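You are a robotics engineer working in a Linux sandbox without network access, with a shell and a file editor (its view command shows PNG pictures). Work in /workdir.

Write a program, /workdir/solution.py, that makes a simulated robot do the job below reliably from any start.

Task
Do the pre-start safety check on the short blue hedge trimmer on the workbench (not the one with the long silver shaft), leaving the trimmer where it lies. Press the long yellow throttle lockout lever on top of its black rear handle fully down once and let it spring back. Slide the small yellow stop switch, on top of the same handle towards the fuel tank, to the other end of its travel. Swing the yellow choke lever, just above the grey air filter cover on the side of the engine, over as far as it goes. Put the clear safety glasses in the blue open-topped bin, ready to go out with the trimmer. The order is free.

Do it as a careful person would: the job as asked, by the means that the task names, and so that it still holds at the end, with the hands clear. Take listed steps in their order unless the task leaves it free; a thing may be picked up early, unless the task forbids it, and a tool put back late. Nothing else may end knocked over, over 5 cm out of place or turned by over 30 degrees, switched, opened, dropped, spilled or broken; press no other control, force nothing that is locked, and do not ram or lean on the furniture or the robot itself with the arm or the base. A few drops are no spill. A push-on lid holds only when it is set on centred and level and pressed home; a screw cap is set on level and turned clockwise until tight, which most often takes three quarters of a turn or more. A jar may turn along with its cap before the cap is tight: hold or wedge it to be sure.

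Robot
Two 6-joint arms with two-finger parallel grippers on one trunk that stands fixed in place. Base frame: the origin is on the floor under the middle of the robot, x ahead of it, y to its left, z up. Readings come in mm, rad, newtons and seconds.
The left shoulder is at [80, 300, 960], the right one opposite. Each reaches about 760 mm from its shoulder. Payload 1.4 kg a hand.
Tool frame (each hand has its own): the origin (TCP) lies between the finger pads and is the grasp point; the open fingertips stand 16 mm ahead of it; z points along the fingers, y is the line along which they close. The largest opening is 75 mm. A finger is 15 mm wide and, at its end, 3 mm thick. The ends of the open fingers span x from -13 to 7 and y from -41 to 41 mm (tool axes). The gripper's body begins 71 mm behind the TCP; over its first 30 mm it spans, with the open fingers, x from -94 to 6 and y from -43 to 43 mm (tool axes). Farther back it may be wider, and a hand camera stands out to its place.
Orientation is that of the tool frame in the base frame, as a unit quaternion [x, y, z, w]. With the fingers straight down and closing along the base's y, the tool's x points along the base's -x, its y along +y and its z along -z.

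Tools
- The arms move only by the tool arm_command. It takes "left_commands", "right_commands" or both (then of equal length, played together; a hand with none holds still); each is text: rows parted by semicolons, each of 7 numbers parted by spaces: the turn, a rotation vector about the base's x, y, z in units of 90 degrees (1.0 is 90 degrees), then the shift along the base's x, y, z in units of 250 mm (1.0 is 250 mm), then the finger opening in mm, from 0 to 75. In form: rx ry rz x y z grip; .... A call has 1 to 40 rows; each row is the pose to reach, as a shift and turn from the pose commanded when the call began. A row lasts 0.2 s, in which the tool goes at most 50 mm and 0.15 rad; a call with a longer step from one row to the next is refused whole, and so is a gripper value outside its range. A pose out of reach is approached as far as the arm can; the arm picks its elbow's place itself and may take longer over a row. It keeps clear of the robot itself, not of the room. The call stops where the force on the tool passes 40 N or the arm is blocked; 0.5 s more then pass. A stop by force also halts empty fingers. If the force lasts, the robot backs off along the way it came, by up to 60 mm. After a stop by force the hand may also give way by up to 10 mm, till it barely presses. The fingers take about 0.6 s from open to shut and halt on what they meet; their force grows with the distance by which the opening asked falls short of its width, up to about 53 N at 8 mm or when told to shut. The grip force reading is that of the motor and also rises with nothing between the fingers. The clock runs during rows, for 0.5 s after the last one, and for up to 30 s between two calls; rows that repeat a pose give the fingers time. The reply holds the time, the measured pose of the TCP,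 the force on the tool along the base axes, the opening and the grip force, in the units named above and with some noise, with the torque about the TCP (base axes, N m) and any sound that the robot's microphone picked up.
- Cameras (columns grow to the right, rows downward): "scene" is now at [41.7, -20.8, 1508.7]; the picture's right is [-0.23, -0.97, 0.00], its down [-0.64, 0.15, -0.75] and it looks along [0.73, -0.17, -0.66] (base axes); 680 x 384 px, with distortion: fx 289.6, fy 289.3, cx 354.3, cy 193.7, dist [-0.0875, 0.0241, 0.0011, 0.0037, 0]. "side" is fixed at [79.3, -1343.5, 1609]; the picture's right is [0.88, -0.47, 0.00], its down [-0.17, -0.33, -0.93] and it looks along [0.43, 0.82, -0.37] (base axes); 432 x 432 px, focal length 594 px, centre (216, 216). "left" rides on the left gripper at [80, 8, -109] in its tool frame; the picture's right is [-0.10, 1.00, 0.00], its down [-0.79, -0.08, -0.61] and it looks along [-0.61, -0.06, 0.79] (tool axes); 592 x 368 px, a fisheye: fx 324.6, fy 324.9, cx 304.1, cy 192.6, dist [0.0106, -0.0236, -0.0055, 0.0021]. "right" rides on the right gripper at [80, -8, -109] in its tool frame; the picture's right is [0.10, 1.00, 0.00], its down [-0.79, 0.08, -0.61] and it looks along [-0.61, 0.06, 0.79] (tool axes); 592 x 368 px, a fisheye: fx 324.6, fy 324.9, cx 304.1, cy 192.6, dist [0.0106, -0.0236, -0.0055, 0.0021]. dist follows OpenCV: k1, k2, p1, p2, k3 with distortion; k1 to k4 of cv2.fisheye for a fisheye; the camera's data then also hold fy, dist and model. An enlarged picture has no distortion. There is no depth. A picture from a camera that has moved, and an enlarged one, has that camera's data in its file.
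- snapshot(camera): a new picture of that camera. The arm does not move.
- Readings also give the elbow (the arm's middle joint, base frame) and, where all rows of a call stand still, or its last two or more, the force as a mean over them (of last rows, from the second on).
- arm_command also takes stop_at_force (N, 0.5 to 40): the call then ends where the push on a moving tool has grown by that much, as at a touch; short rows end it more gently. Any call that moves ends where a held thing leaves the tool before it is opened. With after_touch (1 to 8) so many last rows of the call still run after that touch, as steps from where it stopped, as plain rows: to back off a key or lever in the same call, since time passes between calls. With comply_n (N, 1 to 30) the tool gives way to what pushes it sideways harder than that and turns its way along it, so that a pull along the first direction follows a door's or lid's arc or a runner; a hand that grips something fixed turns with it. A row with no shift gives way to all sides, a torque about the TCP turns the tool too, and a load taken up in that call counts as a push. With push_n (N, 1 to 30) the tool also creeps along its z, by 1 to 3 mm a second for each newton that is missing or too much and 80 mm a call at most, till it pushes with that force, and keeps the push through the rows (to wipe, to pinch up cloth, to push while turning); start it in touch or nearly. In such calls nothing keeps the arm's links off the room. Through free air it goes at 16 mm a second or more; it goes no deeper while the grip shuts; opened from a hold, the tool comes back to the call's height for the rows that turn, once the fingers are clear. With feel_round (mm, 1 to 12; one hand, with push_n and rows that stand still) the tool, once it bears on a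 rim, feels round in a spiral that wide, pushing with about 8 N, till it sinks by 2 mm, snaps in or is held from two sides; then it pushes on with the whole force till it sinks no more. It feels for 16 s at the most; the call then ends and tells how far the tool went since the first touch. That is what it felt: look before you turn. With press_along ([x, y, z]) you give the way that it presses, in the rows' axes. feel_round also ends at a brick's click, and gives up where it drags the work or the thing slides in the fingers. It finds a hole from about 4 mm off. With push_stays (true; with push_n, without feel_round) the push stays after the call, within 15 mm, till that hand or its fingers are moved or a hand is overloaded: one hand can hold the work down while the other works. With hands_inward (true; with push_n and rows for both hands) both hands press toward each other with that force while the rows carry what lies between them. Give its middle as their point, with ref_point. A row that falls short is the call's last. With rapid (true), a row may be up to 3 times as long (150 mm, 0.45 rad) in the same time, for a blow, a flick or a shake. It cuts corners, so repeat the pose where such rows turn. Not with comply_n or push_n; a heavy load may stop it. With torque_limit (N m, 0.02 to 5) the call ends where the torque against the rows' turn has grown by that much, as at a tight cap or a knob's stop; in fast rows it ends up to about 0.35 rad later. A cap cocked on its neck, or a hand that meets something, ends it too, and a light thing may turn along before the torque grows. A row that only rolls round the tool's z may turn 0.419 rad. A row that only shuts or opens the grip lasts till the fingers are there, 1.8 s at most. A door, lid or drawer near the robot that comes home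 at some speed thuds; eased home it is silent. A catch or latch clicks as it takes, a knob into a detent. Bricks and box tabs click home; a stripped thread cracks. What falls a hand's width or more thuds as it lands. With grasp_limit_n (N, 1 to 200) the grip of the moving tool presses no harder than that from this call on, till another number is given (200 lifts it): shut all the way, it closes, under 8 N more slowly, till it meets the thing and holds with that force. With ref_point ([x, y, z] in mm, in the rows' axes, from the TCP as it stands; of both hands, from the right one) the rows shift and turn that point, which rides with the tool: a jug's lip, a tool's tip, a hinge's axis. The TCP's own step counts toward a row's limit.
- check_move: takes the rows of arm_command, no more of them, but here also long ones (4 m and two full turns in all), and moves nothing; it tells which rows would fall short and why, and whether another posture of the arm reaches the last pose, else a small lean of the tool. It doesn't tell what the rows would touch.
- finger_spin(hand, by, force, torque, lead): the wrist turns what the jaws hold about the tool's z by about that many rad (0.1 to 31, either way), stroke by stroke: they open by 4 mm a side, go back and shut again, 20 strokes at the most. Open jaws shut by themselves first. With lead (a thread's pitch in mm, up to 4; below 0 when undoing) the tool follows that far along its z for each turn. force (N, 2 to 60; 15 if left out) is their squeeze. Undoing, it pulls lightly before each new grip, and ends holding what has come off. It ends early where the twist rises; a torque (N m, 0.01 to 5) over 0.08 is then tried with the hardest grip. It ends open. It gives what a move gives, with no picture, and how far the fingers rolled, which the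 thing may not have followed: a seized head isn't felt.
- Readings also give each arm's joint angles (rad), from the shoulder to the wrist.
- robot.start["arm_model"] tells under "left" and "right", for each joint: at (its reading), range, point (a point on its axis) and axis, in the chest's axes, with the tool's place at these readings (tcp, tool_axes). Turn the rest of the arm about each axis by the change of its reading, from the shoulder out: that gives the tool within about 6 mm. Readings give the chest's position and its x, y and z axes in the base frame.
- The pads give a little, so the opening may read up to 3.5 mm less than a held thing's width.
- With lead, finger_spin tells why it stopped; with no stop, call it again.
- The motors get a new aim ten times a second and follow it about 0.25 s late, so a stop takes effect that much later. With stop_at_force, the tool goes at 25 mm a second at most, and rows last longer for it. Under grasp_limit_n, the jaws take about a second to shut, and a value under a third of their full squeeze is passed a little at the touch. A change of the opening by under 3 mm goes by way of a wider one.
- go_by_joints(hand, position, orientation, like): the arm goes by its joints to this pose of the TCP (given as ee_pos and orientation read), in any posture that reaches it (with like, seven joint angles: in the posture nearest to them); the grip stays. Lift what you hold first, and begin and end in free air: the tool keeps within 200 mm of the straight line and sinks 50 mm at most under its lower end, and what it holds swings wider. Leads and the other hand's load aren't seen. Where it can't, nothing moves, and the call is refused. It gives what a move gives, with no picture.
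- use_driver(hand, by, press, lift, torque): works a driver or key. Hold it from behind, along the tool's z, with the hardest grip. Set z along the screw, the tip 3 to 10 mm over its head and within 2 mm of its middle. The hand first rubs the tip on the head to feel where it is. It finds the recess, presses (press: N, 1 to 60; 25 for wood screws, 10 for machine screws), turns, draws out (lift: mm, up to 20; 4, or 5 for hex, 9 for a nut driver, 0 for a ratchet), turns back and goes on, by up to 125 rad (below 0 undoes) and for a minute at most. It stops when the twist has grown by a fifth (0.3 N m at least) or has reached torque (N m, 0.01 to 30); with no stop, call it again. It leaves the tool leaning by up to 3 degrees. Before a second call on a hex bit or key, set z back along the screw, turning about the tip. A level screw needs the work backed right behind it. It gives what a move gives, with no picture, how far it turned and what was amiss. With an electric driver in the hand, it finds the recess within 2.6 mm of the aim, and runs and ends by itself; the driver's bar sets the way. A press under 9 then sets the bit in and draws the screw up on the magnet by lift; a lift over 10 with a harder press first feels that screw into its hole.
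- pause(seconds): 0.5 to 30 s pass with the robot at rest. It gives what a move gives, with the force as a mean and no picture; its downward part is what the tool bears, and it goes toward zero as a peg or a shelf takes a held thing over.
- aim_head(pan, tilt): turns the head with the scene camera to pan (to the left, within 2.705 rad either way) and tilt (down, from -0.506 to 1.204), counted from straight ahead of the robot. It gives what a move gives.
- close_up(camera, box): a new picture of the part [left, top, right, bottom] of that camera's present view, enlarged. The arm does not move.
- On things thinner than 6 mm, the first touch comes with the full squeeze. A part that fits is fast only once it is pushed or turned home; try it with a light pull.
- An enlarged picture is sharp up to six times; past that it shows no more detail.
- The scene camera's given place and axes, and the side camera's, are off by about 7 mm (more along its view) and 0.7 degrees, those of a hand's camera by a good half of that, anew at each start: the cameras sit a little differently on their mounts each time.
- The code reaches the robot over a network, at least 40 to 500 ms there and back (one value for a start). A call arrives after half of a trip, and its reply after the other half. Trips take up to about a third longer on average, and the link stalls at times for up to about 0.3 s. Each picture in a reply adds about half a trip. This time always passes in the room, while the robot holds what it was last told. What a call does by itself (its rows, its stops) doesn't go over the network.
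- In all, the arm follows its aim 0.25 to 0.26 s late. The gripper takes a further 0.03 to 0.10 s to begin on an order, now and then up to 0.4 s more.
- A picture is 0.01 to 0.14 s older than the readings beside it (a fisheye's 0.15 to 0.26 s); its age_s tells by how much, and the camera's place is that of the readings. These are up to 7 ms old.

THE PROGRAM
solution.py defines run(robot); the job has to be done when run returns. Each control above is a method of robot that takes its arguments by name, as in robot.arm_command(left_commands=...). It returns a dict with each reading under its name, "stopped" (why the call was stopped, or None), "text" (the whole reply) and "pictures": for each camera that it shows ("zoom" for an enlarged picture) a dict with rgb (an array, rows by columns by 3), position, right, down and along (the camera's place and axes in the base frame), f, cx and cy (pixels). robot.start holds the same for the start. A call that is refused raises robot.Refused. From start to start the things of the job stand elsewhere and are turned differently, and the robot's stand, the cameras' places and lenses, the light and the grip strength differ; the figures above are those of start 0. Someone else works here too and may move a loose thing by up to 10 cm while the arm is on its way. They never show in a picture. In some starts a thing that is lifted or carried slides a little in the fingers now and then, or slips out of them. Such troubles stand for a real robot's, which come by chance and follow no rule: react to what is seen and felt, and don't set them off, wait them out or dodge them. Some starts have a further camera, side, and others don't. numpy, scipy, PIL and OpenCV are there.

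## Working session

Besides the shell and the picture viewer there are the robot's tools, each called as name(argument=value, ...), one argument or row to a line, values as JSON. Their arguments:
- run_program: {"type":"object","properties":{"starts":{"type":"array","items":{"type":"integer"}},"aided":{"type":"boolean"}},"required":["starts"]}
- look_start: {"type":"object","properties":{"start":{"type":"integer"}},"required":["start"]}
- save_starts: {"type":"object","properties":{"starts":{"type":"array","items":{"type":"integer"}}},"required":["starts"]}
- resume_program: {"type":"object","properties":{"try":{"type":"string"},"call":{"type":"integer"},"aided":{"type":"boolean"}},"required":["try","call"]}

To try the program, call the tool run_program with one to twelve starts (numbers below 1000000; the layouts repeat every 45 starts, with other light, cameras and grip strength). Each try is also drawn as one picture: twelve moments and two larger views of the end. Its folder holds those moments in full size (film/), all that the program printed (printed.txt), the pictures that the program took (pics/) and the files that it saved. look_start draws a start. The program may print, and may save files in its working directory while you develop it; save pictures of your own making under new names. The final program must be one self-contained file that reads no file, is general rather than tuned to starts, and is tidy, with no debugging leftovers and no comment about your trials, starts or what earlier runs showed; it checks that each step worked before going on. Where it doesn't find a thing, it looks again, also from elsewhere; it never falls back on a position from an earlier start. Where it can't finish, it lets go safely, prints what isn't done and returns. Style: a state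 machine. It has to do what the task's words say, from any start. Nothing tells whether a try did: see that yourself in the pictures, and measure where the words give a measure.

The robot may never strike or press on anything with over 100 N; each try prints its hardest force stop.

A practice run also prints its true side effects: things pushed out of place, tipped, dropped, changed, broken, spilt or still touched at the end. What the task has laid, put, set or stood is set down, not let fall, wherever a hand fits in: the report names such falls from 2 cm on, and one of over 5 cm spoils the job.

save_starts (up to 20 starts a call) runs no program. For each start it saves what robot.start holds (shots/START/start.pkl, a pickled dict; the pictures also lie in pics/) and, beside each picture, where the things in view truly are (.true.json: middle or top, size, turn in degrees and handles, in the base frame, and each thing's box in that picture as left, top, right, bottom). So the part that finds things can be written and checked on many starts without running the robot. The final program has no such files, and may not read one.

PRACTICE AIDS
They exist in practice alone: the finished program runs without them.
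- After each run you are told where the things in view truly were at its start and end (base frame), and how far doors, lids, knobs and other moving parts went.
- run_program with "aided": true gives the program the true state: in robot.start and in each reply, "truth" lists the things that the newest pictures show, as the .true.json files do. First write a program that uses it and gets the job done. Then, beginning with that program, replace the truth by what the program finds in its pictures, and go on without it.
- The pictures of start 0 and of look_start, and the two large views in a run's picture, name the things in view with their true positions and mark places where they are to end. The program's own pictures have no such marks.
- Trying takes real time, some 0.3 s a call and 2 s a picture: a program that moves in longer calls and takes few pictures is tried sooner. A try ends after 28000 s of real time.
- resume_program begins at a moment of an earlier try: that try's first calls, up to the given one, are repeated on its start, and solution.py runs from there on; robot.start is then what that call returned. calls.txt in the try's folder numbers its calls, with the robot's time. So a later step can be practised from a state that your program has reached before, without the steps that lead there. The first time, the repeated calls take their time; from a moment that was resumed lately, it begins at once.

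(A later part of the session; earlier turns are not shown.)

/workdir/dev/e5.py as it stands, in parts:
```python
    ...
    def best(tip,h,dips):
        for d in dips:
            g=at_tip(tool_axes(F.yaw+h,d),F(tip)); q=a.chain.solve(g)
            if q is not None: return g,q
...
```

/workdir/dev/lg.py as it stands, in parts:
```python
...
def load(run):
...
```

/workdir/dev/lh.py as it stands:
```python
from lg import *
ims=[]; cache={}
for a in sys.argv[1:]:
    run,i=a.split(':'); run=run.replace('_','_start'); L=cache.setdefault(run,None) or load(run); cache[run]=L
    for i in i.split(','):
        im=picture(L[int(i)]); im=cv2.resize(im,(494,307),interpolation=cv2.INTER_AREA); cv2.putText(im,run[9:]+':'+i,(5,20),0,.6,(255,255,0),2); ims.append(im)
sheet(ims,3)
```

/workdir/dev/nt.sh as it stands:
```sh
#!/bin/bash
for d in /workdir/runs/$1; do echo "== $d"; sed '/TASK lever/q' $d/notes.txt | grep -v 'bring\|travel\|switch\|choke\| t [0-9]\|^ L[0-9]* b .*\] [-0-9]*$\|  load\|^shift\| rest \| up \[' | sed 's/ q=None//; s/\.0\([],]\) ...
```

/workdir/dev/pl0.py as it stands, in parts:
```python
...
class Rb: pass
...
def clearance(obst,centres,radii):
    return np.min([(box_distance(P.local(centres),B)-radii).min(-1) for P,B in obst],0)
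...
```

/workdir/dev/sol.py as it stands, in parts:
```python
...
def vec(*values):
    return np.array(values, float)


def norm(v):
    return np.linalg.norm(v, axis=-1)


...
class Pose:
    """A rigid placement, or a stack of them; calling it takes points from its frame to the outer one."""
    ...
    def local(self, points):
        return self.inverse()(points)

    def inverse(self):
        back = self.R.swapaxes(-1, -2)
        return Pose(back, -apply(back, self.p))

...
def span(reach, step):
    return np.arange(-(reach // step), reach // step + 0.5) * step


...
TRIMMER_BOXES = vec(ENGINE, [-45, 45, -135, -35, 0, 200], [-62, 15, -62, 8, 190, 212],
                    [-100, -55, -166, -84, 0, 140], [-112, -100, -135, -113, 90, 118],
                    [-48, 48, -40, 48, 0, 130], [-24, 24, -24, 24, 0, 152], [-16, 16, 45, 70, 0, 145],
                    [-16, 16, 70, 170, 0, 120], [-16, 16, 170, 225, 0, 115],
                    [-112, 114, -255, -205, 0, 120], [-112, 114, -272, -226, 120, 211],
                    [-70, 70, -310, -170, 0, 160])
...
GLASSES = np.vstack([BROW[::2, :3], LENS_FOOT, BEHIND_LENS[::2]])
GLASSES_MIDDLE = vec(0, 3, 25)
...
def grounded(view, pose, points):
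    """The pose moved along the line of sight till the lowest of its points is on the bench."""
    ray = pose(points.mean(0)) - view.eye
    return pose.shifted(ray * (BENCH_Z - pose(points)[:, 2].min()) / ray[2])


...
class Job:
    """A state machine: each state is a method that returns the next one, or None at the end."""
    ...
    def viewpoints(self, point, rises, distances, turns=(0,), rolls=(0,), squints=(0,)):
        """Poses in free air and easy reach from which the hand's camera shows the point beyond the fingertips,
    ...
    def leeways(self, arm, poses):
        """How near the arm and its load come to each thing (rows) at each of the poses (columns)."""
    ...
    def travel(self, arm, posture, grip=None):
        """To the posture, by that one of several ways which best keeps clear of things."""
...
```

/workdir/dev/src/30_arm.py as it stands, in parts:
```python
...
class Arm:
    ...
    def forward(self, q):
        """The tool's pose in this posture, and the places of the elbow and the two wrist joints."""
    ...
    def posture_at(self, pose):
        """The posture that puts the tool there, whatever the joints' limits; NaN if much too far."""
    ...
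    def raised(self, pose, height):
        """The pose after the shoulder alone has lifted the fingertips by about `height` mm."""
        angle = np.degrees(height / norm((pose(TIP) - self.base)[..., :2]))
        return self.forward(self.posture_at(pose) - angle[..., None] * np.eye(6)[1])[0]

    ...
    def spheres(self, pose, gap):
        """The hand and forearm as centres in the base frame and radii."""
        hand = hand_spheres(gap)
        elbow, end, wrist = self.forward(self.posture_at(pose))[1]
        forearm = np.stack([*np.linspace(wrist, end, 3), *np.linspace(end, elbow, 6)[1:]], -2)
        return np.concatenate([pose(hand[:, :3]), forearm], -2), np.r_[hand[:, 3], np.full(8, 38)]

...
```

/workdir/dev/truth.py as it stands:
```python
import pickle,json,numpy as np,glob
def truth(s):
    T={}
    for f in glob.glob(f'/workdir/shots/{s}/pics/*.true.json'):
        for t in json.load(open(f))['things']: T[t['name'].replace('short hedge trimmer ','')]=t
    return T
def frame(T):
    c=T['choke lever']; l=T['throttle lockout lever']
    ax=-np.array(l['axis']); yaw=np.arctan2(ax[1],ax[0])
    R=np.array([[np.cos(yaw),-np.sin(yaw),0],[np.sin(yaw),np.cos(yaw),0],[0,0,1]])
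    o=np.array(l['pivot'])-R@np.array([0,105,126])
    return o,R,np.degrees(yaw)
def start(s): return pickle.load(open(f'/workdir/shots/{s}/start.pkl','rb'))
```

run_program(
  starts=[306,314,301,294],
)

```text
start 306: the program ran to its end; ended at 258 s after 158 calls; force stops 1, the hardest at 40 N; side effects: safety glasses was let fall 3 cm into its place; picture: runs/054_start306/film.png
truly, at the start (base frame, mm): short hedge trimmer throttle lockout lever middle [740.0, 338.0, 1046.0], turned to -0.0 degrees (shut 0.0, open 9.0); short hedge trimmer stop switch middle [740.0, 279.0, 1065.0], slid to -0.0 (shut 0.0, open 11.0); short hedge trimmer choke lever middle [678.0, 67.0, 1065.0], turned to 0.0 degrees (shut 0.0, open 45.0); safety glasses middle [549.0, 10.0, 941.0], turned 103.0 degrees; parts bin middle [751.0, -378.0, 982.0], turned -146.0 degrees; safety glasses right temple middle [525.0, 9.0, 947.0], turned to -0.0 degrees (shut 0.0, open 88.0); safety glasses left temple middle [520.0, -1.0, 947.0], turned to 0.0 degrees (shut 0.0, open 88.0); short hedge trimmer primer bulb middle [682.0, 126.0, 995.0], slid to -0.0 (shut 0.0, open 6.0); short hedge trimmer filter cover knob middle [636.0, 73.0, 1023.0], turned to 0.0 degrees (shut 0.0, open 90.0); short hedge trimmer air filter cover middle [651.0, 73.0, 1024.0], turned to 0.0 degrees (shut 0.0, open 100.0); short hedge trimmer throttle trigger middle [740.0, 300.0, 1012.0], turned to -0.0 degrees (shut 0.0, open 22.0); short hedge trimmer fuel cap middle [740.0, 198.0, 1062.0], turned -90.0 degrees; short hedge trimmer starter handle middle [695.0, 163.0, 1123.0], slid to -0.0 (shut 0.0, open 450.0); short hedge trimmer middle [742.0, 154.0, 1024.0], turned -90.0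 degrees
truly, at the end (base frame, mm): short hedge trimmer throttle lockout lever middle [740.0, 338.0, 1046.0], turned to -0.0 degrees (shut 0.0, open 9.0); short hedge trimmer stop switch middle [740.0, 268.0, 1067.0], slid to 11.0 (shut 0.0, open 11.0); short hedge trimmer choke lever middle [670.0, 74.0, 1065.0], turned to 45.0 degrees (shut 0.0, open 45.0); safety glasses middle [764.0, -351.0, 945.0], turned 162.0 degrees; parts bin middle [751.0, -378.0, 982.0], turned -146.0 degrees
truly, parts that move: short hedge trimmer throttle lockout lever turns from 0 (shut) to 9 (open) degrees: -0 at the start, -0 to 8.8 on the way, -0 at the end; short hedge trimmer stop switch slides from 0 (shut) to 11 (open) mm: -0 at the start, -0 to 11 on the way, 11 at the end; short hedge trimmer choke lever turns from 0 (shut) to 45 (open) degrees: 0 at the start, 0 to 45 on the way, 45 at the end; safety glasses right temple turns from 0 (shut) to 88 (open) degrees: -0 at the start, -0 to 1.3 on the way, -0 at the end; safety glasses left temple turns from 0 (shut) to 88 (open) degrees: 0 at the start, 0 to 1.8 on the way, -0 at the end; short hedge trimmer primer bulb slides from 0 (shut) to 6 (open) mm: -0 at the start, -0 to -0 on the way, -0 at the end; short hedge trimmer filter cover knob turns from 0 (shut) to 90 (open) degrees: 0 at the start, 0 to 0 on the way, 0 at the end; short hedge trimmer air filter cover turns from 0 (shut) to 100 (open) degrees: 0 at the start, 0 to 0 on the way, 0 at the end
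Trouble: the right arm was stopped: stopped in row 1 (right hand): the force on the tool passed its limit at 40 N (the readings are from after the stop); the commanded pose is now the measured one.
The whole job is done.

start 314: the program ran to its end; ended at 293 s after 193 calls; force stops 0; side effects: safety glasses was let fall 4 cm into its place; picture: runs/054_start314/film.png
truly, at the start (base frame, mm): short hedge trimmer throttle lockout lever middle [733.0, 320.0, 1046.0], turned to -0.0 degrees (shut 0.0, open 9.0); short hedge trimmer choke lever middle [671.0, 49.0, 1065.0], turned to 0.0 degrees (shut 0.0, open 45.0); safety glasses middle [711.0, -202.0, 941.0], turned -169.0 degrees; parts bin middle [716.0, -388.0, 982.0], turned 6.0 degrees; safety glasses right temple middle [712.0, -226.0, 947.0], turned to -0.0 degrees (shut 0.0, open 88.0); safety glasses left temple middle [722.0, -231.0, 947.0], turned to -0.0 degrees (shut 0.0, open 88.0); short hedge trimmer primer bulb middle [675.0, 108.0, 995.0], slid to -0.0 (shut 0.0, open 6.0); short hedge trimmer throttle trigger middle [733.0, 282.0, 1012.0], turned to -0.0 degrees (shut 0.0, open 22.0); short hedge trimmer filter cover knob middle [629.0, 55.0, 1023.0], turned to 0.0 degrees (shut 0.0, open 90.0); short hedge trimmer air filter cover middle [644.0, 55.0, 1024.0], turned to 0.0 degrees (shut 0.0, open 100.0); short hedge trimmer fuel cap middle [733.0, 180.0, 1062.0], turned -90.0 degrees; short hedge trimmer starter handle middle [688.0, 145.0, 1123.0], slid to -0.0 (shut 0.0, open 450.0); short hedge trimmer middle [735.0, 136.0, 1024.0], turned -90.0 degrees; short hedge trimmer spark plug boot middle [698.0, -20.0, 1036.0], turned to -0.0 degrees (shut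 0.0, open 38.0)
truly, at the end (base frame, mm): short hedge trimmer throttle lockout lever middle [733.0, 320.0, 1046.0], turned to -0.0 degrees (shut 0.0, open 9.0); short hedge trimmer stop switch middle [733.0, 250.0, 1067.0], slid to 11.0 (shut 0.0, open 11.0); short hedge trimmer choke lever middle [663.0, 56.0, 1065.0], turned to 45.0 degrees (shut 0.0, open 45.0); safety glasses middle [703.0, -341.0, 945.0], turned -147.0 degrees; parts bin middle [716.0, -388.0, 982.0], turned 6.0 degrees
truly, parts that move: short hedge trimmer throttle lockout lever turns from 0 (shut) to 9 (open) degrees: -0 at the start, -0 to 8.9 on the way, -0 at the end; short hedge trimmer choke lever turns from 0 (shut) to 45 (open) degrees: 0 at the start, 0 to 45 on the way, 45 at the end; safety glasses right temple turns from 0 (shut) to 88 (open) degrees: -0 at the start, -0 to 0.6 on the way, 0.1 at the end; safety glasses left temple turns from 0 (shut) to 88 (open) degrees: -0 at the start, -0 to 0.5 on the way, -0 at the end; short hedge trimmer primer bulb slides from 0 (shut) to 6 (open) mm: -0 at the start, -0 to -0 on the way, -0 at the end; short hedge trimmer throttle trigger turns from 0 (shut) to 22 (open) degrees: -0 at the start, -0 to -0 on the way, -0 at the end; short hedge trimmer filter cover knob turns from 0 (shut) to 90 (open) degrees: 0 at the start, 0 to 0 on the way, 0 at the end; short hedge trimmer air filter cover turns from 0 (shut) to 100 (open) degrees: 0 at the start, 0 to 0.5 on the way, 0.1 at the end
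Trouble: the hand could not be lined up with the glasses.
Trouble: the glasses could not be recognised from the hand.
The whole job is done.

start 301: the program ran to its end; ended at 300 s after 174 calls; force stops 0; side effects: none; picture: runs/054_start301/film.png
truly, at the start (base frame, mm): short hedge trimmer throttle lockout lever middle [740.0, 143.0, 1046.0], turned to -0.0 degrees (shut 0.0, open 9.0); short hedge trimmer stop switch middle [740.0, 84.0, 1065.0], slid to -0.0 (shut 0.0, open 11.0); short hedge trimmer choke lever middle [678.0, -128.0, 1065.0], turned to 0.0 degrees (shut 0.0, open 45.0); safety glasses middle [557.0, -389.0, 941.0], turned -103.0 degrees; parts bin middle [734.0, -474.0, 982.0], turned -173.0 degrees; safety glasses right temple middle [579.0, -399.0, 947.0], turned to -0.0 degrees (shut 0.0, open 88.0); safety glasses left temple middle [588.0, -392.0, 947.0], turned to -0.0 degrees (shut 0.0, open 88.0); short hedge trimmer filter cover knob middle [636.0, -122.0, 1023.0], turned to 0.0 degrees (shut 0.0, open 90.0); short hedge trimmer air filter cover middle [651.0, -122.0, 1024.0], turned to 0.0 degrees (shut 0.0, open 100.0); short hedge trimmer spark plug boot middle [705.0, -197.0, 1036.0], turned to -0.0 degrees (shut 0.0, open 38.0); short hedge trimmer primer bulb middle [682.0, -69.0, 995.0], slid to -0.0 (shut 0.0, open 6.0); short hedge trimmer throttle trigger middle [740.0, 105.0, 1012.0], turned to -0.0 degrees (shut 0.0, open 22.0); short hedge trimmer middle [742.0, -41.0, 1024.0], turned -90.0 degrees
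truly, at the end (base frame, mm): short hedge trimmer throttle lockout lever middle [740.0, 143.0, 1046.0], turned to -0.0 degrees (shut 0.0, open 9.0); short hedge trimmer stop switch middle [740.0, 73.0, 1067.0], slid to 11.0 (shut 0.0, open 11.0); short hedge trimmer choke lever middle [670.0, -121.0, 1065.0], turned to 45.0 degrees (shut 0.0, open 45.0); safety glasses middle [747.0, -413.0, 953.0], turned -131.0 degrees; parts bin middle [734.0, -474.0, 982.0], turned -173.0 degrees
truly, parts that move: short hedge trimmer throttle lockout lever turns from 0 (shut) to 9 (open) degrees: -0 at the start, -0 to 9 on the way, -0 at the end; short hedge trimmer stop switch slides from 0 (shut) to 11 (open) mm: -0 at the start, -0 to 11 on the way, 11 at the end; short hedge trimmer choke lever turns from 0 (shut) to 45 (open) degrees: 0 at the start, 0 to 45 on the way, 45 at the end; safety glasses right temple turns from 0 (shut) to 88 (open) degrees: -0 at the start, -0 to 0.3 on the way, -0 at the end; safety glasses left temple turns from 0 (shut) to 88 (open) degrees: -0 at the start, -0 to 0.4 on the way, -0 at the end; short hedge trimmer filter cover knob turns from 0 (shut) to 90 (open) degrees: 0 at the start, 0 to 0 on the way, 0 at the end; short hedge trimmer air filter cover turns from 0 (shut) to 100 (open) degrees: 0 at the start, 0 to 0.5 on the way, 0.5 at the end; short hedge trimmer spark plug boot turns from 0 (shut) to 38 (open) degrees: -0 at the start, -0 to -0 on the way, -0 at the end
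Trouble: the glasses could not be recognised from the hand.
Trouble: the left arm was stopped: stopped in row 1 (left hand): the held thing left the tool; the commanded pose is now the measured one.
The whole job is done.

start 294: the program ran to its end; ended at 996 s after 369 calls; force stops 0; side effects: safety glasses on the floor; picture: runs/054_start294/film.png
truly, at the start (base frame, mm): short hedge trimmer throttle lockout lever middle [690.0, 263.0, 1046.0], turned to -0.0 degrees (shut 0.0, open 9.0); short hedge trimmer stop switch middle [690.0, 204.0, 1065.0], slid to -0.0 (shut 0.0, open 11.0); short hedge trimmer choke lever middle [628.0, -8.0, 1065.0], turned to 0.0 degrees (shut 0.0, open 45.0); safety glasses middle [494.0, -108.0, 941.0], turned -97.0 degrees; parts bin middle [714.0, -461.0, 982.0], turned -15.0 degrees; safety glasses right temple middle [517.0, -115.0, 947.0], turned to -0.0 degrees (shut 0.0, open 88.0); safety glasses left temple middle [525.0, -107.0, 947.0], turned to -0.0 degrees (shut 0.0, open 88.0); short hedge trimmer throttle trigger middle [690.0, 225.0, 1012.0], turned to -0.0 degrees (shut 0.0, open 22.0); short hedge trimmer primer bulb middle [632.0, 51.0, 995.0], slid to -0.0 (shut 0.0, open 6.0); short hedge trimmer spark plug boot middle [655.0, -77.0, 1036.0], turned to -0.0 degrees (shut 0.0, open 38.0); short hedge trimmer filter cover knob middle [586.0, -2.0, 1023.0], turned to 0.0 degrees (shut 0.0, open 90.0); short hedge trimmer fuel cap middle [690.0, 123.0, 1062.0], turned -90.0 degrees; short hedge trimmer air filter cover middle [601.0, -2.0, 1024.0], turned to 0.0 degrees (shut 0.0, open 100.0); short hedge trimmer starter handle middle [645.0, 88.0, 1123.0], slid to -0.0 (shut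 0.0, open 450.0); short hedge trimmer middle [692.0, 79.0, 1024.0], turned -90.0 degrees
truly, at the end (base frame, mm): short hedge trimmer throttle lockout lever middle [690.0, 263.0, 1046.0], turned to -0.0 degrees (shut 0.0, open 9.0); short hedge trimmer stop switch middle [690.0, 193.0, 1067.0], slid to 11.0 (shut 0.0, open 11.0); short hedge trimmer choke lever middle [620.0, -1.0, 1065.0], turned to 45.0 degrees (shut 0.0, open 45.0); safety glasses middle [297.0, 37.0, 21.0], turned 112.0 degrees; parts bin middle [714.0, -461.0, 982.0], turned -15.0 degrees
truly, parts that move: short hedge trimmer throttle lockout lever turns from 0 (shut) to 9 (open) degrees: -0 at the start, -0 to 8.9 on the way, -0 at the end; short hedge trimmer stop switch slides from 0 (shut) to 11 (open) mm: -0 at the start, -0 to 11 on the way, 11 at the end; short hedge trimmer choke lever turns from 0 (shut) to 45 (open) degrees: 0 at the start, 0 to 45 on the way, 45 at the end; safety glasses right temple turns from 0 (shut) to 88 (open) degrees: -0 at the start, -0 to 0.1 on the way, 0 at the end; safety glasses left temple turns from 0 (shut) to 88 (open) degrees: -0 at the start, -0 to 0.1 on the way, 0 at the end; short hedge trimmer throttle trigger turns from 0 (shut) to 22 (open) degrees: -0 at the start, -0 to -0 on the way, -0 at the end; short hedge trimmer primer bulb slides from 0 (shut) to 6 (open) mm: -0 at the start, -0 to -0 on the way, -0 at the end; short hedge trimmer spark plug boot turns from 0 (shut) to 38 (open) degrees: -0 at the start, -0 to -0 on the way, -0 at the end
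Trouble: the glasses could not be recognised from the hand.
Trouble: the right arm was stopped: stopped in row 5 (right hand): the held thing left the tool; the commanded pose is now the measured one.
Trouble: the glasses are not seen in the bin.
Trouble: the glasses are not seen in the bin.
Trouble: the glasses are not seen in the bin.
Trouble: the glasses are not seen in the bin.
Trouble: the glasses are not seen in the bin.
Trouble: the glasses are not seen in the bin.
Not done: putting the safety glasses in the bin.
```

```bash
cd /workdir/dev; grep -v 'switch\|choke' ../runs/054_start294/notes.txt | sed -n '1,/TASK glasses 3/p' | sed 's/  */ /g; s/\. / /g' | cut -c1-170; sed -n 20,50p ../runs/054_start294/calls.txt | tr '\n' '|'; for s in 306 314 301; do ./nt.sh 054_start$s 70; done
```

```text
 travel left 11 [211 310.]
 travel right 11 [211 275.]
 L0 t 116/120 [664 132 924] 1
TASK glasses 1
 L1 b 0.95/0.81 [ 705 -458 912] -14
 L2 g 0.92 rest 0 [ 476 -101 919] -97
 L3 g 0.85 up [ 0.01 -0.02 1 ] hid 0.0 [ 478 -101 917] -98
edge -212.0 0.3
direct 58 1190
plan 0 58 14 x=46 dip=90 fwd=30 lean=20 q=[14, 20, 89, 53, -4, 77] -> fall=23 low=-11 tilt=65 roll=-18 clear=2 q=[-7, 61, 27, 30, 25, -7]
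 travel right 17 [220 282 352 300.]
shift right [-6.8 0.2 2.2]
 travel right 21 [ 74 66 45 175.]
 L4 g 0.89 j=21/3 tip=[ 50 -50 83] gap=26
 bring 0 [ -6 33 -32.] [-1 1 2.] want [-0.5 4.9 1 -7.8 1.5 -0.6] got [-0.5 5.3 0.7 -7.2 1.5 -0.7] lead [-0.3 0 0.6 -0.6 0.5 -0.4] [-3 -0 -1.]
 L5 g 0.19 LOST j=14/2 tip=[ 37 -30 44] gap=26
TROUBLE the glasses could not be recognised from the hand
 travel right 17 [ 91 98 57 170.]
 L6 t 116/120 [664 132 923] 1
TASK glasses 2
 L7 b 0.95/0.83 [ 705 -457 912] -14
 L8 g 0.86 rest 0 [544 -38 917] -118
 L9 g 0.91 up [-0.01 -0.02 1 ] hid 0.3 [545 -38 916] -118
edge -212.0 0.3
direct 53 1353
plan 0 53 18 x=46 dip=90 fwd=30 lean=20 q=[23, 33, 71, 57, 4, 105] -> fall=22 low=-12 tilt=64 roll=-18 clear=2 q=[-11, 60, 29, 31, 26, -6]
 travel right 23 [ 78 34 41 203.]
 L10 g 0.92 j=22/3 tip=[ 50 -51 84] gap=26
 bring 0 [ -6 34 -33.] [-3 1 3.] want [-1.9 3.9 1.7 -6.9 2.1 -0.9] got [-2.1 3.8 2.3 -6.8 2 -0.9] lead [-0.3 0 0.6 -0 0 -0.4] [4 2 4.]
 bring 1 [-3 1 3.] [-1 1 4.] want [ 0 -0 0 -0.8 -0.5 0 ] got [-0.1 0.1 0.1 -0.4 -0.7 -0.3] lead [ 0 -0 0 0 -0.5 0 ] [3 1 3.]
 bring 2 [-1 1 4.] [ 2 -2 4.] want [ 0 -0 0 -0.6 -0 0 ] got [-0.1 0.2 0 -1.1 -0.2 0 ] lead [ 0 -0 0 0 0 0.] [-0 -0 1.]
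 L11 g 0.76 j=4/1 tip=[ 44 -13 48] gap=26
 bring 3 [-0 -5 3.] [ 1 -1 3.] want [-0 0 -0 0.3 -1.3 0 ] got [ 0 -0.1 0.2 0 -0.8 -0.1] lead [-0 0 -0 0.6 0 0 ] [1 1 2.]
 L12 g 0.78 j=1/0 tip=[ 43 -15 48] gap=26
 bring 0 [ -5 6 -27.] [ 1 2 -3.] want [ 0.4 1.8 3.1 -4.8 1.7 0.7] got [ 0.5 1.5 2.9 -4.4 1.4 0.9] lead [ 0.3 0 0 -0.6 0.5 0.4] [ 1 -0 1.]
 L13 g 0.78 j=4/1 tip=[38 -7 22] gap=26
gap 4.2
 load 6.3 []
 L14 g held 0.84/0.61 j=4/12 tip=[ 36 -11 19] gap=6
 travel right 32 [ 60 -24 49.]
 !! stopped in row 5 (right hand): the held thing left the tool; the commanded pose is now the measured one []
TROUBLE the right arm was stopped: stopped in row 5 (right hand): the held thing left the tool; the commanded pose is now the measured one
 travel right 22 [200 48 129 209.]
 L15 t 117/120 [664 132 924] 1
TASK glasses 3
20 37.1 s snapshot|21 39.1 s arm_command|22 43.4 s arm_command|23 44.6 s aim_head|24 44.7 s snapshot|25 45.2 s close_up|26 45.7 s close_up|27 48.2 s close_up|28 50.2 s close_up|29 52.0 s aim_head|30 52.2 s snapshot|31 61.1 s arm_command|32 61.2 s snapshot|33 62.9 s arm_command|34 63.8 s arm_command|35 64.7 s arm_command|36 64.8 s snapshot|37 66.1 s arm_command|38 66.2 s snapshot|39 67.5 s arm_command|40 67.7 s snapshot|41 70.6 s arm_command|42 72.6 s arm_command|43 72.7 s snapshot|44 74.8 s arm_command|45 76.6 s arm_command|46 81.7 s arm_command|47 82.9 s aim_head|48 83.0 s snapshot|49 83.5 s close_up|50 84.1 s close_up|== /workdir/runs/054_start306
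TASK glasses 1|edge -212.0 0.29|direct 57 891|plan 0 57 24 x=-12 dip=78 lean=20 q=[27 51 43 63 -4 110] -> fall=27 low=-12 tilt=79 roll=-3 clear=7 q=[10 61 31 34 48 26]| L4 g 0.89 j=20/3 tip=[-10 17 72]| L5 g 0.80 j=5/2 tip=[-6 -9 50]| !! stopped in row 1 (right hand): the force on the tool passed its limit at 40 N (the readings are from after the stop); the commanded pose is now th|TROUBLE the right arm was stopped: stopped in row 1 (right hand): the force on the tool passed its limit at 40 N (the readings are from after the stop|TASK glasses 2|edge -212.0 0.3|direct 89 891|staged 58 x=-26 dip=73 lean=0 -> fall=16 low=-12 tilt=50 roll=0 clear=9 q=[7 61 35 24 37 19]|stage right [ 553. -320. 946.] 97 [-11. 38. 63. 60. -31. -90.]|plan 0 58 15 x=-30 dip=61 lean=20 q=[28 47 50 54 -21 -66] -> fall=42 low=27 tilt=30 roll=-3 clear=6 q=[9 59 30 38 32 19]| L10 g 0.80 j=21/5 tip=[-38 21 66]| L11 g 0.77 j=4/0 tip=[-36 -11 44]| L12 g 0.77 j=3/1 tip=[-29 -21 17]|gap 4.2| L13 g held 0.82/0.82 j=6/2 tip=[-25 -13 13]|release [ 2.7 1.1 -2. ] 4.0 [-9.7 1.9 -4.5]|[]|gap 0.0|TASK glasses 3|edge -208.0 0.29|direct 32 2255|plan 0 32 13 x=-26 dip=73 lean=20 q=[-1 40 59 65 19 96] -> fall=15 low=-12 tilt=47 roll=2 clear=15 q=[5 60 34 26 29 17]| L18 g 0.88 j=21/5 tip=[11 11 75]| L19 g 0.85 j=4/2 tip=[-16 -15 50]| L20 g 0.65 j=3/1 tip=[-28 -24 17]|gap 10.0| L21 g held 0.75/0.53 j=7/10 tip=[-30 -16 12]| L22 b 0.75/0.86 j=25/5 tip=[ 40 -212 122]| L23 g held 0.67/0.61 j=7/3 tip=[-35 -11 9]|re 25 f14| L24 g held 0.72/0.71 j=6/2 tip=[-30 -14 12]| L26 b 0.28/0.33 LOST j=8/0 tip=[-14 -30 234]| L27 g held 0.76/0.76 j=3/2 tip=[-29 -16 13]| L29 b 0.78/0.90 j=8/1 tip=[-26 -24 178]|re 24 f14| L30 g held 0.75/0.75 j=1/0 tip=[-29 -17 13]| L32 b 0.90/0.91 j=6/0 tip=[-25 -24 147]|re 22 f14| L34 b 0.85/0.74 j=10/1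 tip=[-34 -35 94]|re 22 f14|release [ -6. -1.9 -17.5] 4.6 [-2.4 -1.8 3.9]|[]| !! None ['right hand out of reach approached as far as the arm can: row 1 (row 1: the arm is stretched; short by 0.0 mm and 0.087 rad)']|gap 0.0| L35 b 0.91/0.84 j=37/4 tip=[ 60 -127 298]| pale 1107 1.0|[]|TASK lever 1|
== /workdir/runs/054_start314
TASK glasses 1|edge -156.0 0.3|direct 226 499|staged 90 x=44 dip=85 lean=0 -> fall=21 low=-12 tilt=66 roll=-14 clear=4 q=[-4 59 30 30 5 -13]|stage right [ 638. -196. 944.] -139 [ 3. 38. 65. 48. -29. -71.]|plan 0 90 22 x=49 dip=61 lean=30 q=[12 46 57 32 -1 -43] -> fall=61 low=56 tilt=25 roll=18 clear=1 q=[-2 56 29 39 4 25]| L4 g 0.79 j=14/4 tip=[ 92 -19 97]| L5 g 0.85 j=4/0 tip=[55 -9 41]| L6 g 0.84 j=4/1 tip=[57 -7 38]| L7 g 0.85 j=2/1 tip=[60 -6 49]| L8 g 0.87 j=4/2 tip=[37 -2 15]| L9 g 0.82 j=3/1 tip=[42 -1 13]| L10 g 0.78 j=4/1 tip=[42 0 25]| L11 g 0.75 j=3/0 tip=[38 -1 19]|gap 4.1| L12 g held 0.69/0.54 j=11/8 tip=[40 -7 27]|release [ 1.2 1.5 -6.1] 4.1 [-7.1 0.1 -0.7]|[]|gap 0.0|TASK glasses 2|edge -156.0 0.3|direct 178 593|staged 178 x=-47 dip=75 lean=0 -> fall=28 low=6 tilt=45 roll=4 clear=3 q=[-9 60 29 29 -17 -5]|plan 0 178 28 x=-41 dip=48 lean=10 q=[12 56 38 39 11 24] -> fall=42 low=33 tilt=17 roll=8 clear=3 q=[-9 61 27 30 -21 -2]| L17 g 0.83 j=15/4 tip=[-14 -27 85]| L18 g 0.73 j=4/1 tip=[-34 -11 40]|TROUBLE the hand could not be lined up with the glasses|TASK glasses 3|edge -156.0 0.3|direct 216 593|staged 191 x=-47 dip=75 lean=0 -> fall=24 low=-1 tilt=45 roll=10 clear=3 q=[-7 60 28 32 -23 -2]|stage right [ 622. -177. 945.] -61 [ 5. 47. 55. 56. -52. -86.]|plan 0 191 71 x=-41 dip=44 lean=10 q=[13 49 54 24 14 24] -> fall=53 low=47 tilt=13 roll=7 clear=2 q=[-10 57 32 33 -38 -13]| L23 g 0.83 j=16/3 tip=[ -9 -30 88]| L24 g 0.58 j=4/2 tip=[-33 -13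 44]| L25 g 0.44 LOST j=5/2 tip=[-48 -4 17]|TROUBLE the glasses could not be recognised from the hand|TASK glasses 4|edge -156.0 0.3|direct 216 589|staged 235 x=38 dip=44 lean=0 -> fall=51 low=51 tilt=1 roll=-1 clear=3 q=[-2 57 28 41 3 1]|plan 0 216 13 x=-19 dip=43 lean=10 q=[9 48 54 30 -5 10] -> fall=55 low=46 tilt=21 roll=11 clear=1 q=[-10 59 29 34 -40 -10]| L30 g 0.86 j=14/4 tip=[ 12 -19 87]| L31 g 0.85 j=5/1 tip=[-13 -15 43]| L32 g 0.75 j=2/2 tip=[-27 -19 18]|gap 4.7| L33 g held 0.60/0.60 j=2/3 tip=[-29 -17 18]| L34 b 0.87/0.83 j=10/4 tip=[-184 -63 156]| L35 g held 0.74/0.74 j=2/2 tip=[-29 -16 20]|re 206 f56| L36 g held 0.59/0.57 j=5/4 tip=[-33 -13 20]| L38 b 0.00/0.00 LOST j=0/0 tip=[-36 79 271]| L39 g held 0.59/0.59 j=2/0 tip=[-36 -13 20]| L41 b 0.26/0.00 LOST j=20/0 tip=[-40 82 223]| L42 g held 0.75/0.75 j=3/3 tip=[-32 -12 20]| L44 b 0.95/0.57 j=8/2 tip=[ -7 83 173]|re 206 f56| L46 b 0.99/0.30 LOST j=2/0 tip=[ 9 71 136]|release [-2. 0.3 -6.1] 4.6 [ 8.9 -1.4 2.5]|[]|gap 0.1| L47 b 0.84/0.81 j=15/4 tip=[-72 26 270]| pale 909 0.8|[]|TASK lever 1|
== /workdir/runs/054_start301
TASK glasses 1|edge -212.0 0.3|direct 94 1706|staged 119 x=-45 dip=90 lean=0 -> fall=28 low=2 tilt=63 roll=3 clear=2 q=[-8 60 28 29 -11 -1]|plan 0 94 17 x=47 dip=75 lean=20 q=[-18 31 73 50 1 53] -> fall=27 low=-4 tilt=53 roll=-24 clear=2 q=[-9 61 30 21 13 -19]| L4 g 0.94 j=44/8 tip=[ 7 -52 84]| L5 g 0.18 LOST j=17/1 tip=[ 40 -23 33]|TROUBLE the glasses could not be recognised from the hand|TASK glasses 2|edge -208.0 0.29|direct 118 2282|staged 107 x=-45 dip=90 lean=0 -> fall=28 low=0 tilt=64 roll=4 clear=2 q=[-9 60 29 28 -17 -2]|stage right [ 575. -434. 946.] -66 [-9. 40. 59. 56. 33. 49.]|plan 0 107 4 x=0 dip=48 lean=10 q=[-12 42 58 56 34 65] -> fall=57 low=44 tilt=22 roll=5 clear=2 q=[-9 61 27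 29 -17 -1]| L10 g 0.86 j=16/3 tip=[-42 -24 76]| L11 g 0.84 j=2/0 tip=[-10 -24 44]| L12 g 0.67 j=1/1 tip=[ 8 -15 15]|gap 3.9| L13 g held 0.77/0.77 j=6/2 tip=[ 12 -16 16]|release [-2.9 -1.3 -5.5] 3.9 [-6.6 0.4 -0.4]|[]|gap 0.0|TASK glasses 3|edge -208.0 0.3|direct 106 2057|staged 113 x=-45 dip=85 lean=0 -> fall=28 low=4 tilt=57 roll=1 clear=2 q=[-8 60 28 29 -12 -4]|plan 0 106 15 x=-46 dip=85 lean=20 q=[-8 35 66 59 -4 -84] -> fall=28 low=4 tilt=57 roll=1 clear=2 q=[-8 61 27 30 -12 -3]| L18 g 0.82 j=19/4 tip=[-70 -28 80]| L19 g 0.82 j=3/2 tip=[-44 -14 50]| L20 g 0.61 j=3/1 tip=[-38 -6 17]|gap 4.0| L21 g held 0.80/0.80 j=3/6 tip=[-39 -11 17]| L22 b 0.81/0.63 j=18/3 tip=[147 -45 149]| L23 g held 0.79/0.79 j=5/2 tip=[-38 -14 21]|re 100 f30| L24 g held 0.75/0.75 j=3/1 tip=[-37 -15 23]| L26 b 0.00/0.00 LOST j=0/0 tip=[ -7 -107 272]| L27 g held 0.79/0.79 j=6/2 tip=[-40 -12 18]| L29 b 0.45/0.33 LOST j=9/1 tip=[-19 -99 200]| L30 g held 0.70/0.64 j=12/5 tip=[-42 -6 9]| L32 b 0.88/0.37 LOST j=11/2 tip=[-33 -91 157]| L34 b 0.89/0.00 LOST j=0/0 tip=[-32 -98 121]|release [ 0.4 -3.2 -13.9] 4.2 [12.4 -1. 2.9]|[]|gap 0.1| L35 b 0.91/0.59 LOST j=61/11 tip=[138 -58 299]| L36 b 0.87/0.77 j=21/2 tip=[140 -89 279]| pale 145 0.43|[]|TASK lever 1|
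```

View /workdir/runs/054_start294/film.png

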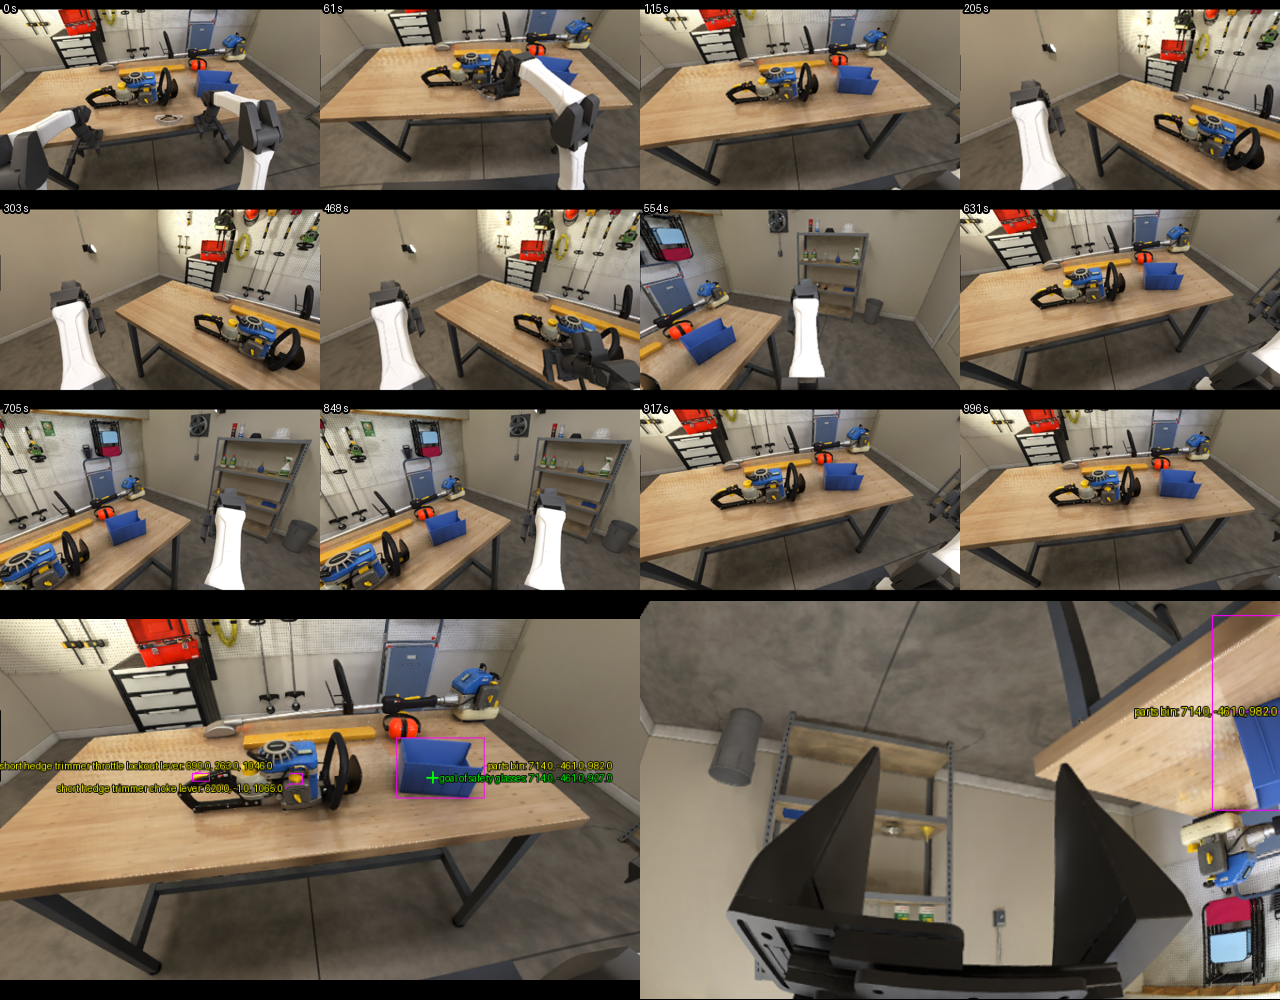

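```bash
cd /workdir/dev; cat pl0.py | head -20; cat > tv.py <<'E'
from lg import *
from pl0 import tr,Rb
L=load('054_start294'); r=Rb(); r.start=tr.start(24); j=Job(r); arm=j.arm=j.arms[1]
Z=np.zeros((1,3))
j.trimmer.pose=grounded(L[6]['v'],L[6]['P'],Z); j.bin.pose=grounded(L[7]['v'],L[7]['P'],Z); G=grounded(L[9]['v'],L[9]['P'],GLASSES)
arm.pose=L[14]['T']; arm.gap=6; j.taken_at=L[13]['T']
class P: pass
j.plan=P(); j.plan.load=arm.pose.inverse()@L[14]['P']
j.edge=Pose(j.trimmer.pose.R,j.trimmer.pose([-212,0,0]))
print('offset hand-head',(L[13]['P'].p-G.p).round(), 'start',arm.posture_at(arm.pose).round(), j.leeways(arm,arm.pose).round())
hover=arm.posture_at(arm.raised(arm.forward(vec(-11,60,29,31,26,-6))[0],195))
cost=lambda pose: norm(arm.posture_at(pose) - hover) + 0.7 * max(0, 60 - j.edge.local(pose(j.plan.load.p))[0])
poses=j.viewpoints(j.bin.pose([0,0,45]), range(20, 90, 8), (280, 320, 360, 410), span(45, 15), span(90, 30)); p=sorted(poses,key=cost)[0]
print(arm.posture_at(p).round())
def play(best,grip):
    print(j.leeways(arm,best)[1].round()); print(arm.posture_at(best)[:10].round()); print(j.trimmer.pose.local(best(j.plan.load(GLASSES_MIDDLE)))[:10].round())
    c,rad=arm.spheres(best,0); print(clearance([(j.trimmer.pose,TRIMMER_BOXES)],c,rad).round())
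arm.play=play; j.travel(arm,arm.posture_at(p))
E
python3 tv.py; python3 lh.py 054_294:10,13,14; grep -h "travel" ../runs/04[0-9]*/notes.txt | python3 -c "
import sys,re,numpy as np
m=[min(map(float,re.findall(r'-?\d+\.',l[l.index('['):]))) for l in sys.stdin]; print(len(m),sorted(m)[:60])"
```

```text
from sol import *
import truth as tr, time, sys
class Rb: pass
def tp(t): return Pose(turn('z',t['yaw']),[*t['centre'][:2],920])
def clearance(obst,centres,radii):
    return np.min([(box_distance(P.local(centres),B)-radii).min(-1) for P,B in obst],0)
def lens_grasps(xs=(0,30,45,54)):
    out=[]
    for x in sorted({*xs,*[-x for x in xs]}):
        k=np.argmin(np.abs(BROW[:,0]-x)); p,t=BROW[k,:3],BROW[k,3:]
        for flip in (0,180):
            for dip in (45,60,75,90,105,120,135):
                R=tool_axes(bearing(t)+flip,dip); out.append((Pose(R,vec(p[0],p[1],34)),(round(p[0]),flip,dip)))
    return out
rng=np.random.default_rng(0)
def hand_poses(arm,B,obst,N=60000):
    az=bearing(B.p-arm.base)-B.yaw
    tips=rng.uniform([-62,-110,15],[62,105,130],(N,3)); 
    R=turn('z',az)@turn('y',rng.uniform(95,195,N))@turn('x',rng.uniform(-55,55,N))@turn('z',rng.uniform(-112,112,N))
    H=at_tip(R,tips); H=H[arm.ease(B@H)>6][:12000]
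(307, 1482, 3)
830 [-9.0, -8.0, -5.0, -5.0, -3.0, -3.0, -2.0, -2.0, -0.0, 2.0, 4.0, 7.0, 7.0, 8.0, 10.0, 10.0, 10.0, 10.0, 10.0, 11.0, 11.0, 11.0, 12.0, 12.0, 12.0, 12.0, 13.0, 13.0, 15.0, 15.0, 16.0, 16.0, 16.0, 17.0, 18.0, 18.0, 18.0, 18.0, 18.0, 19.0, 19.0, 19.0, 19.0, 19.0, 19.0, 20.0, 20.0, 20.0, 21.0, 21.0, 21.0, 21.0, 22.0, 22.0, 22.0, 23.0, 23.0, 23.0, 23.0, 24.0]Traceback (most recent call last):
  File "/workdir/dev/tv.py", line 10, in <module>
    print('offset hand-head',(L[13]['P'].p-G.p).round(), 'start',arm.posture_at(arm.pose).round(), j.leeways(arm,arm.pose).round())
                                                                                                   ~~~~~~~~~^^^^^^^^^^^^^^
  File "/workdir/dev/sol.py", line 1636, in leeways
    centres, radii = np.hstack([centres, poses(self.plan.load(GLASSES))]), np.r_[radii, np.full(len(GLASSES), 2)]
                     ~~~~~~~~~^^^^^^^^^^^^^^^^^^^^^^^^^^^^^^^^^^^^^^^^^^^
    return _nx.concatenate(arrs, 1, dtype=dtype, casting=casting)
           ~~~~~~~~~~~~~~~^^^^^^^^^^^^^^^^^^^^^^^^^^^^^^^^^^^^^^^
ValueError: all the input array dimensions except for the concatenation axis must match exactly, but along dimension 0, the array at index 0 has size 49 and the array at index 1 has size 55
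```

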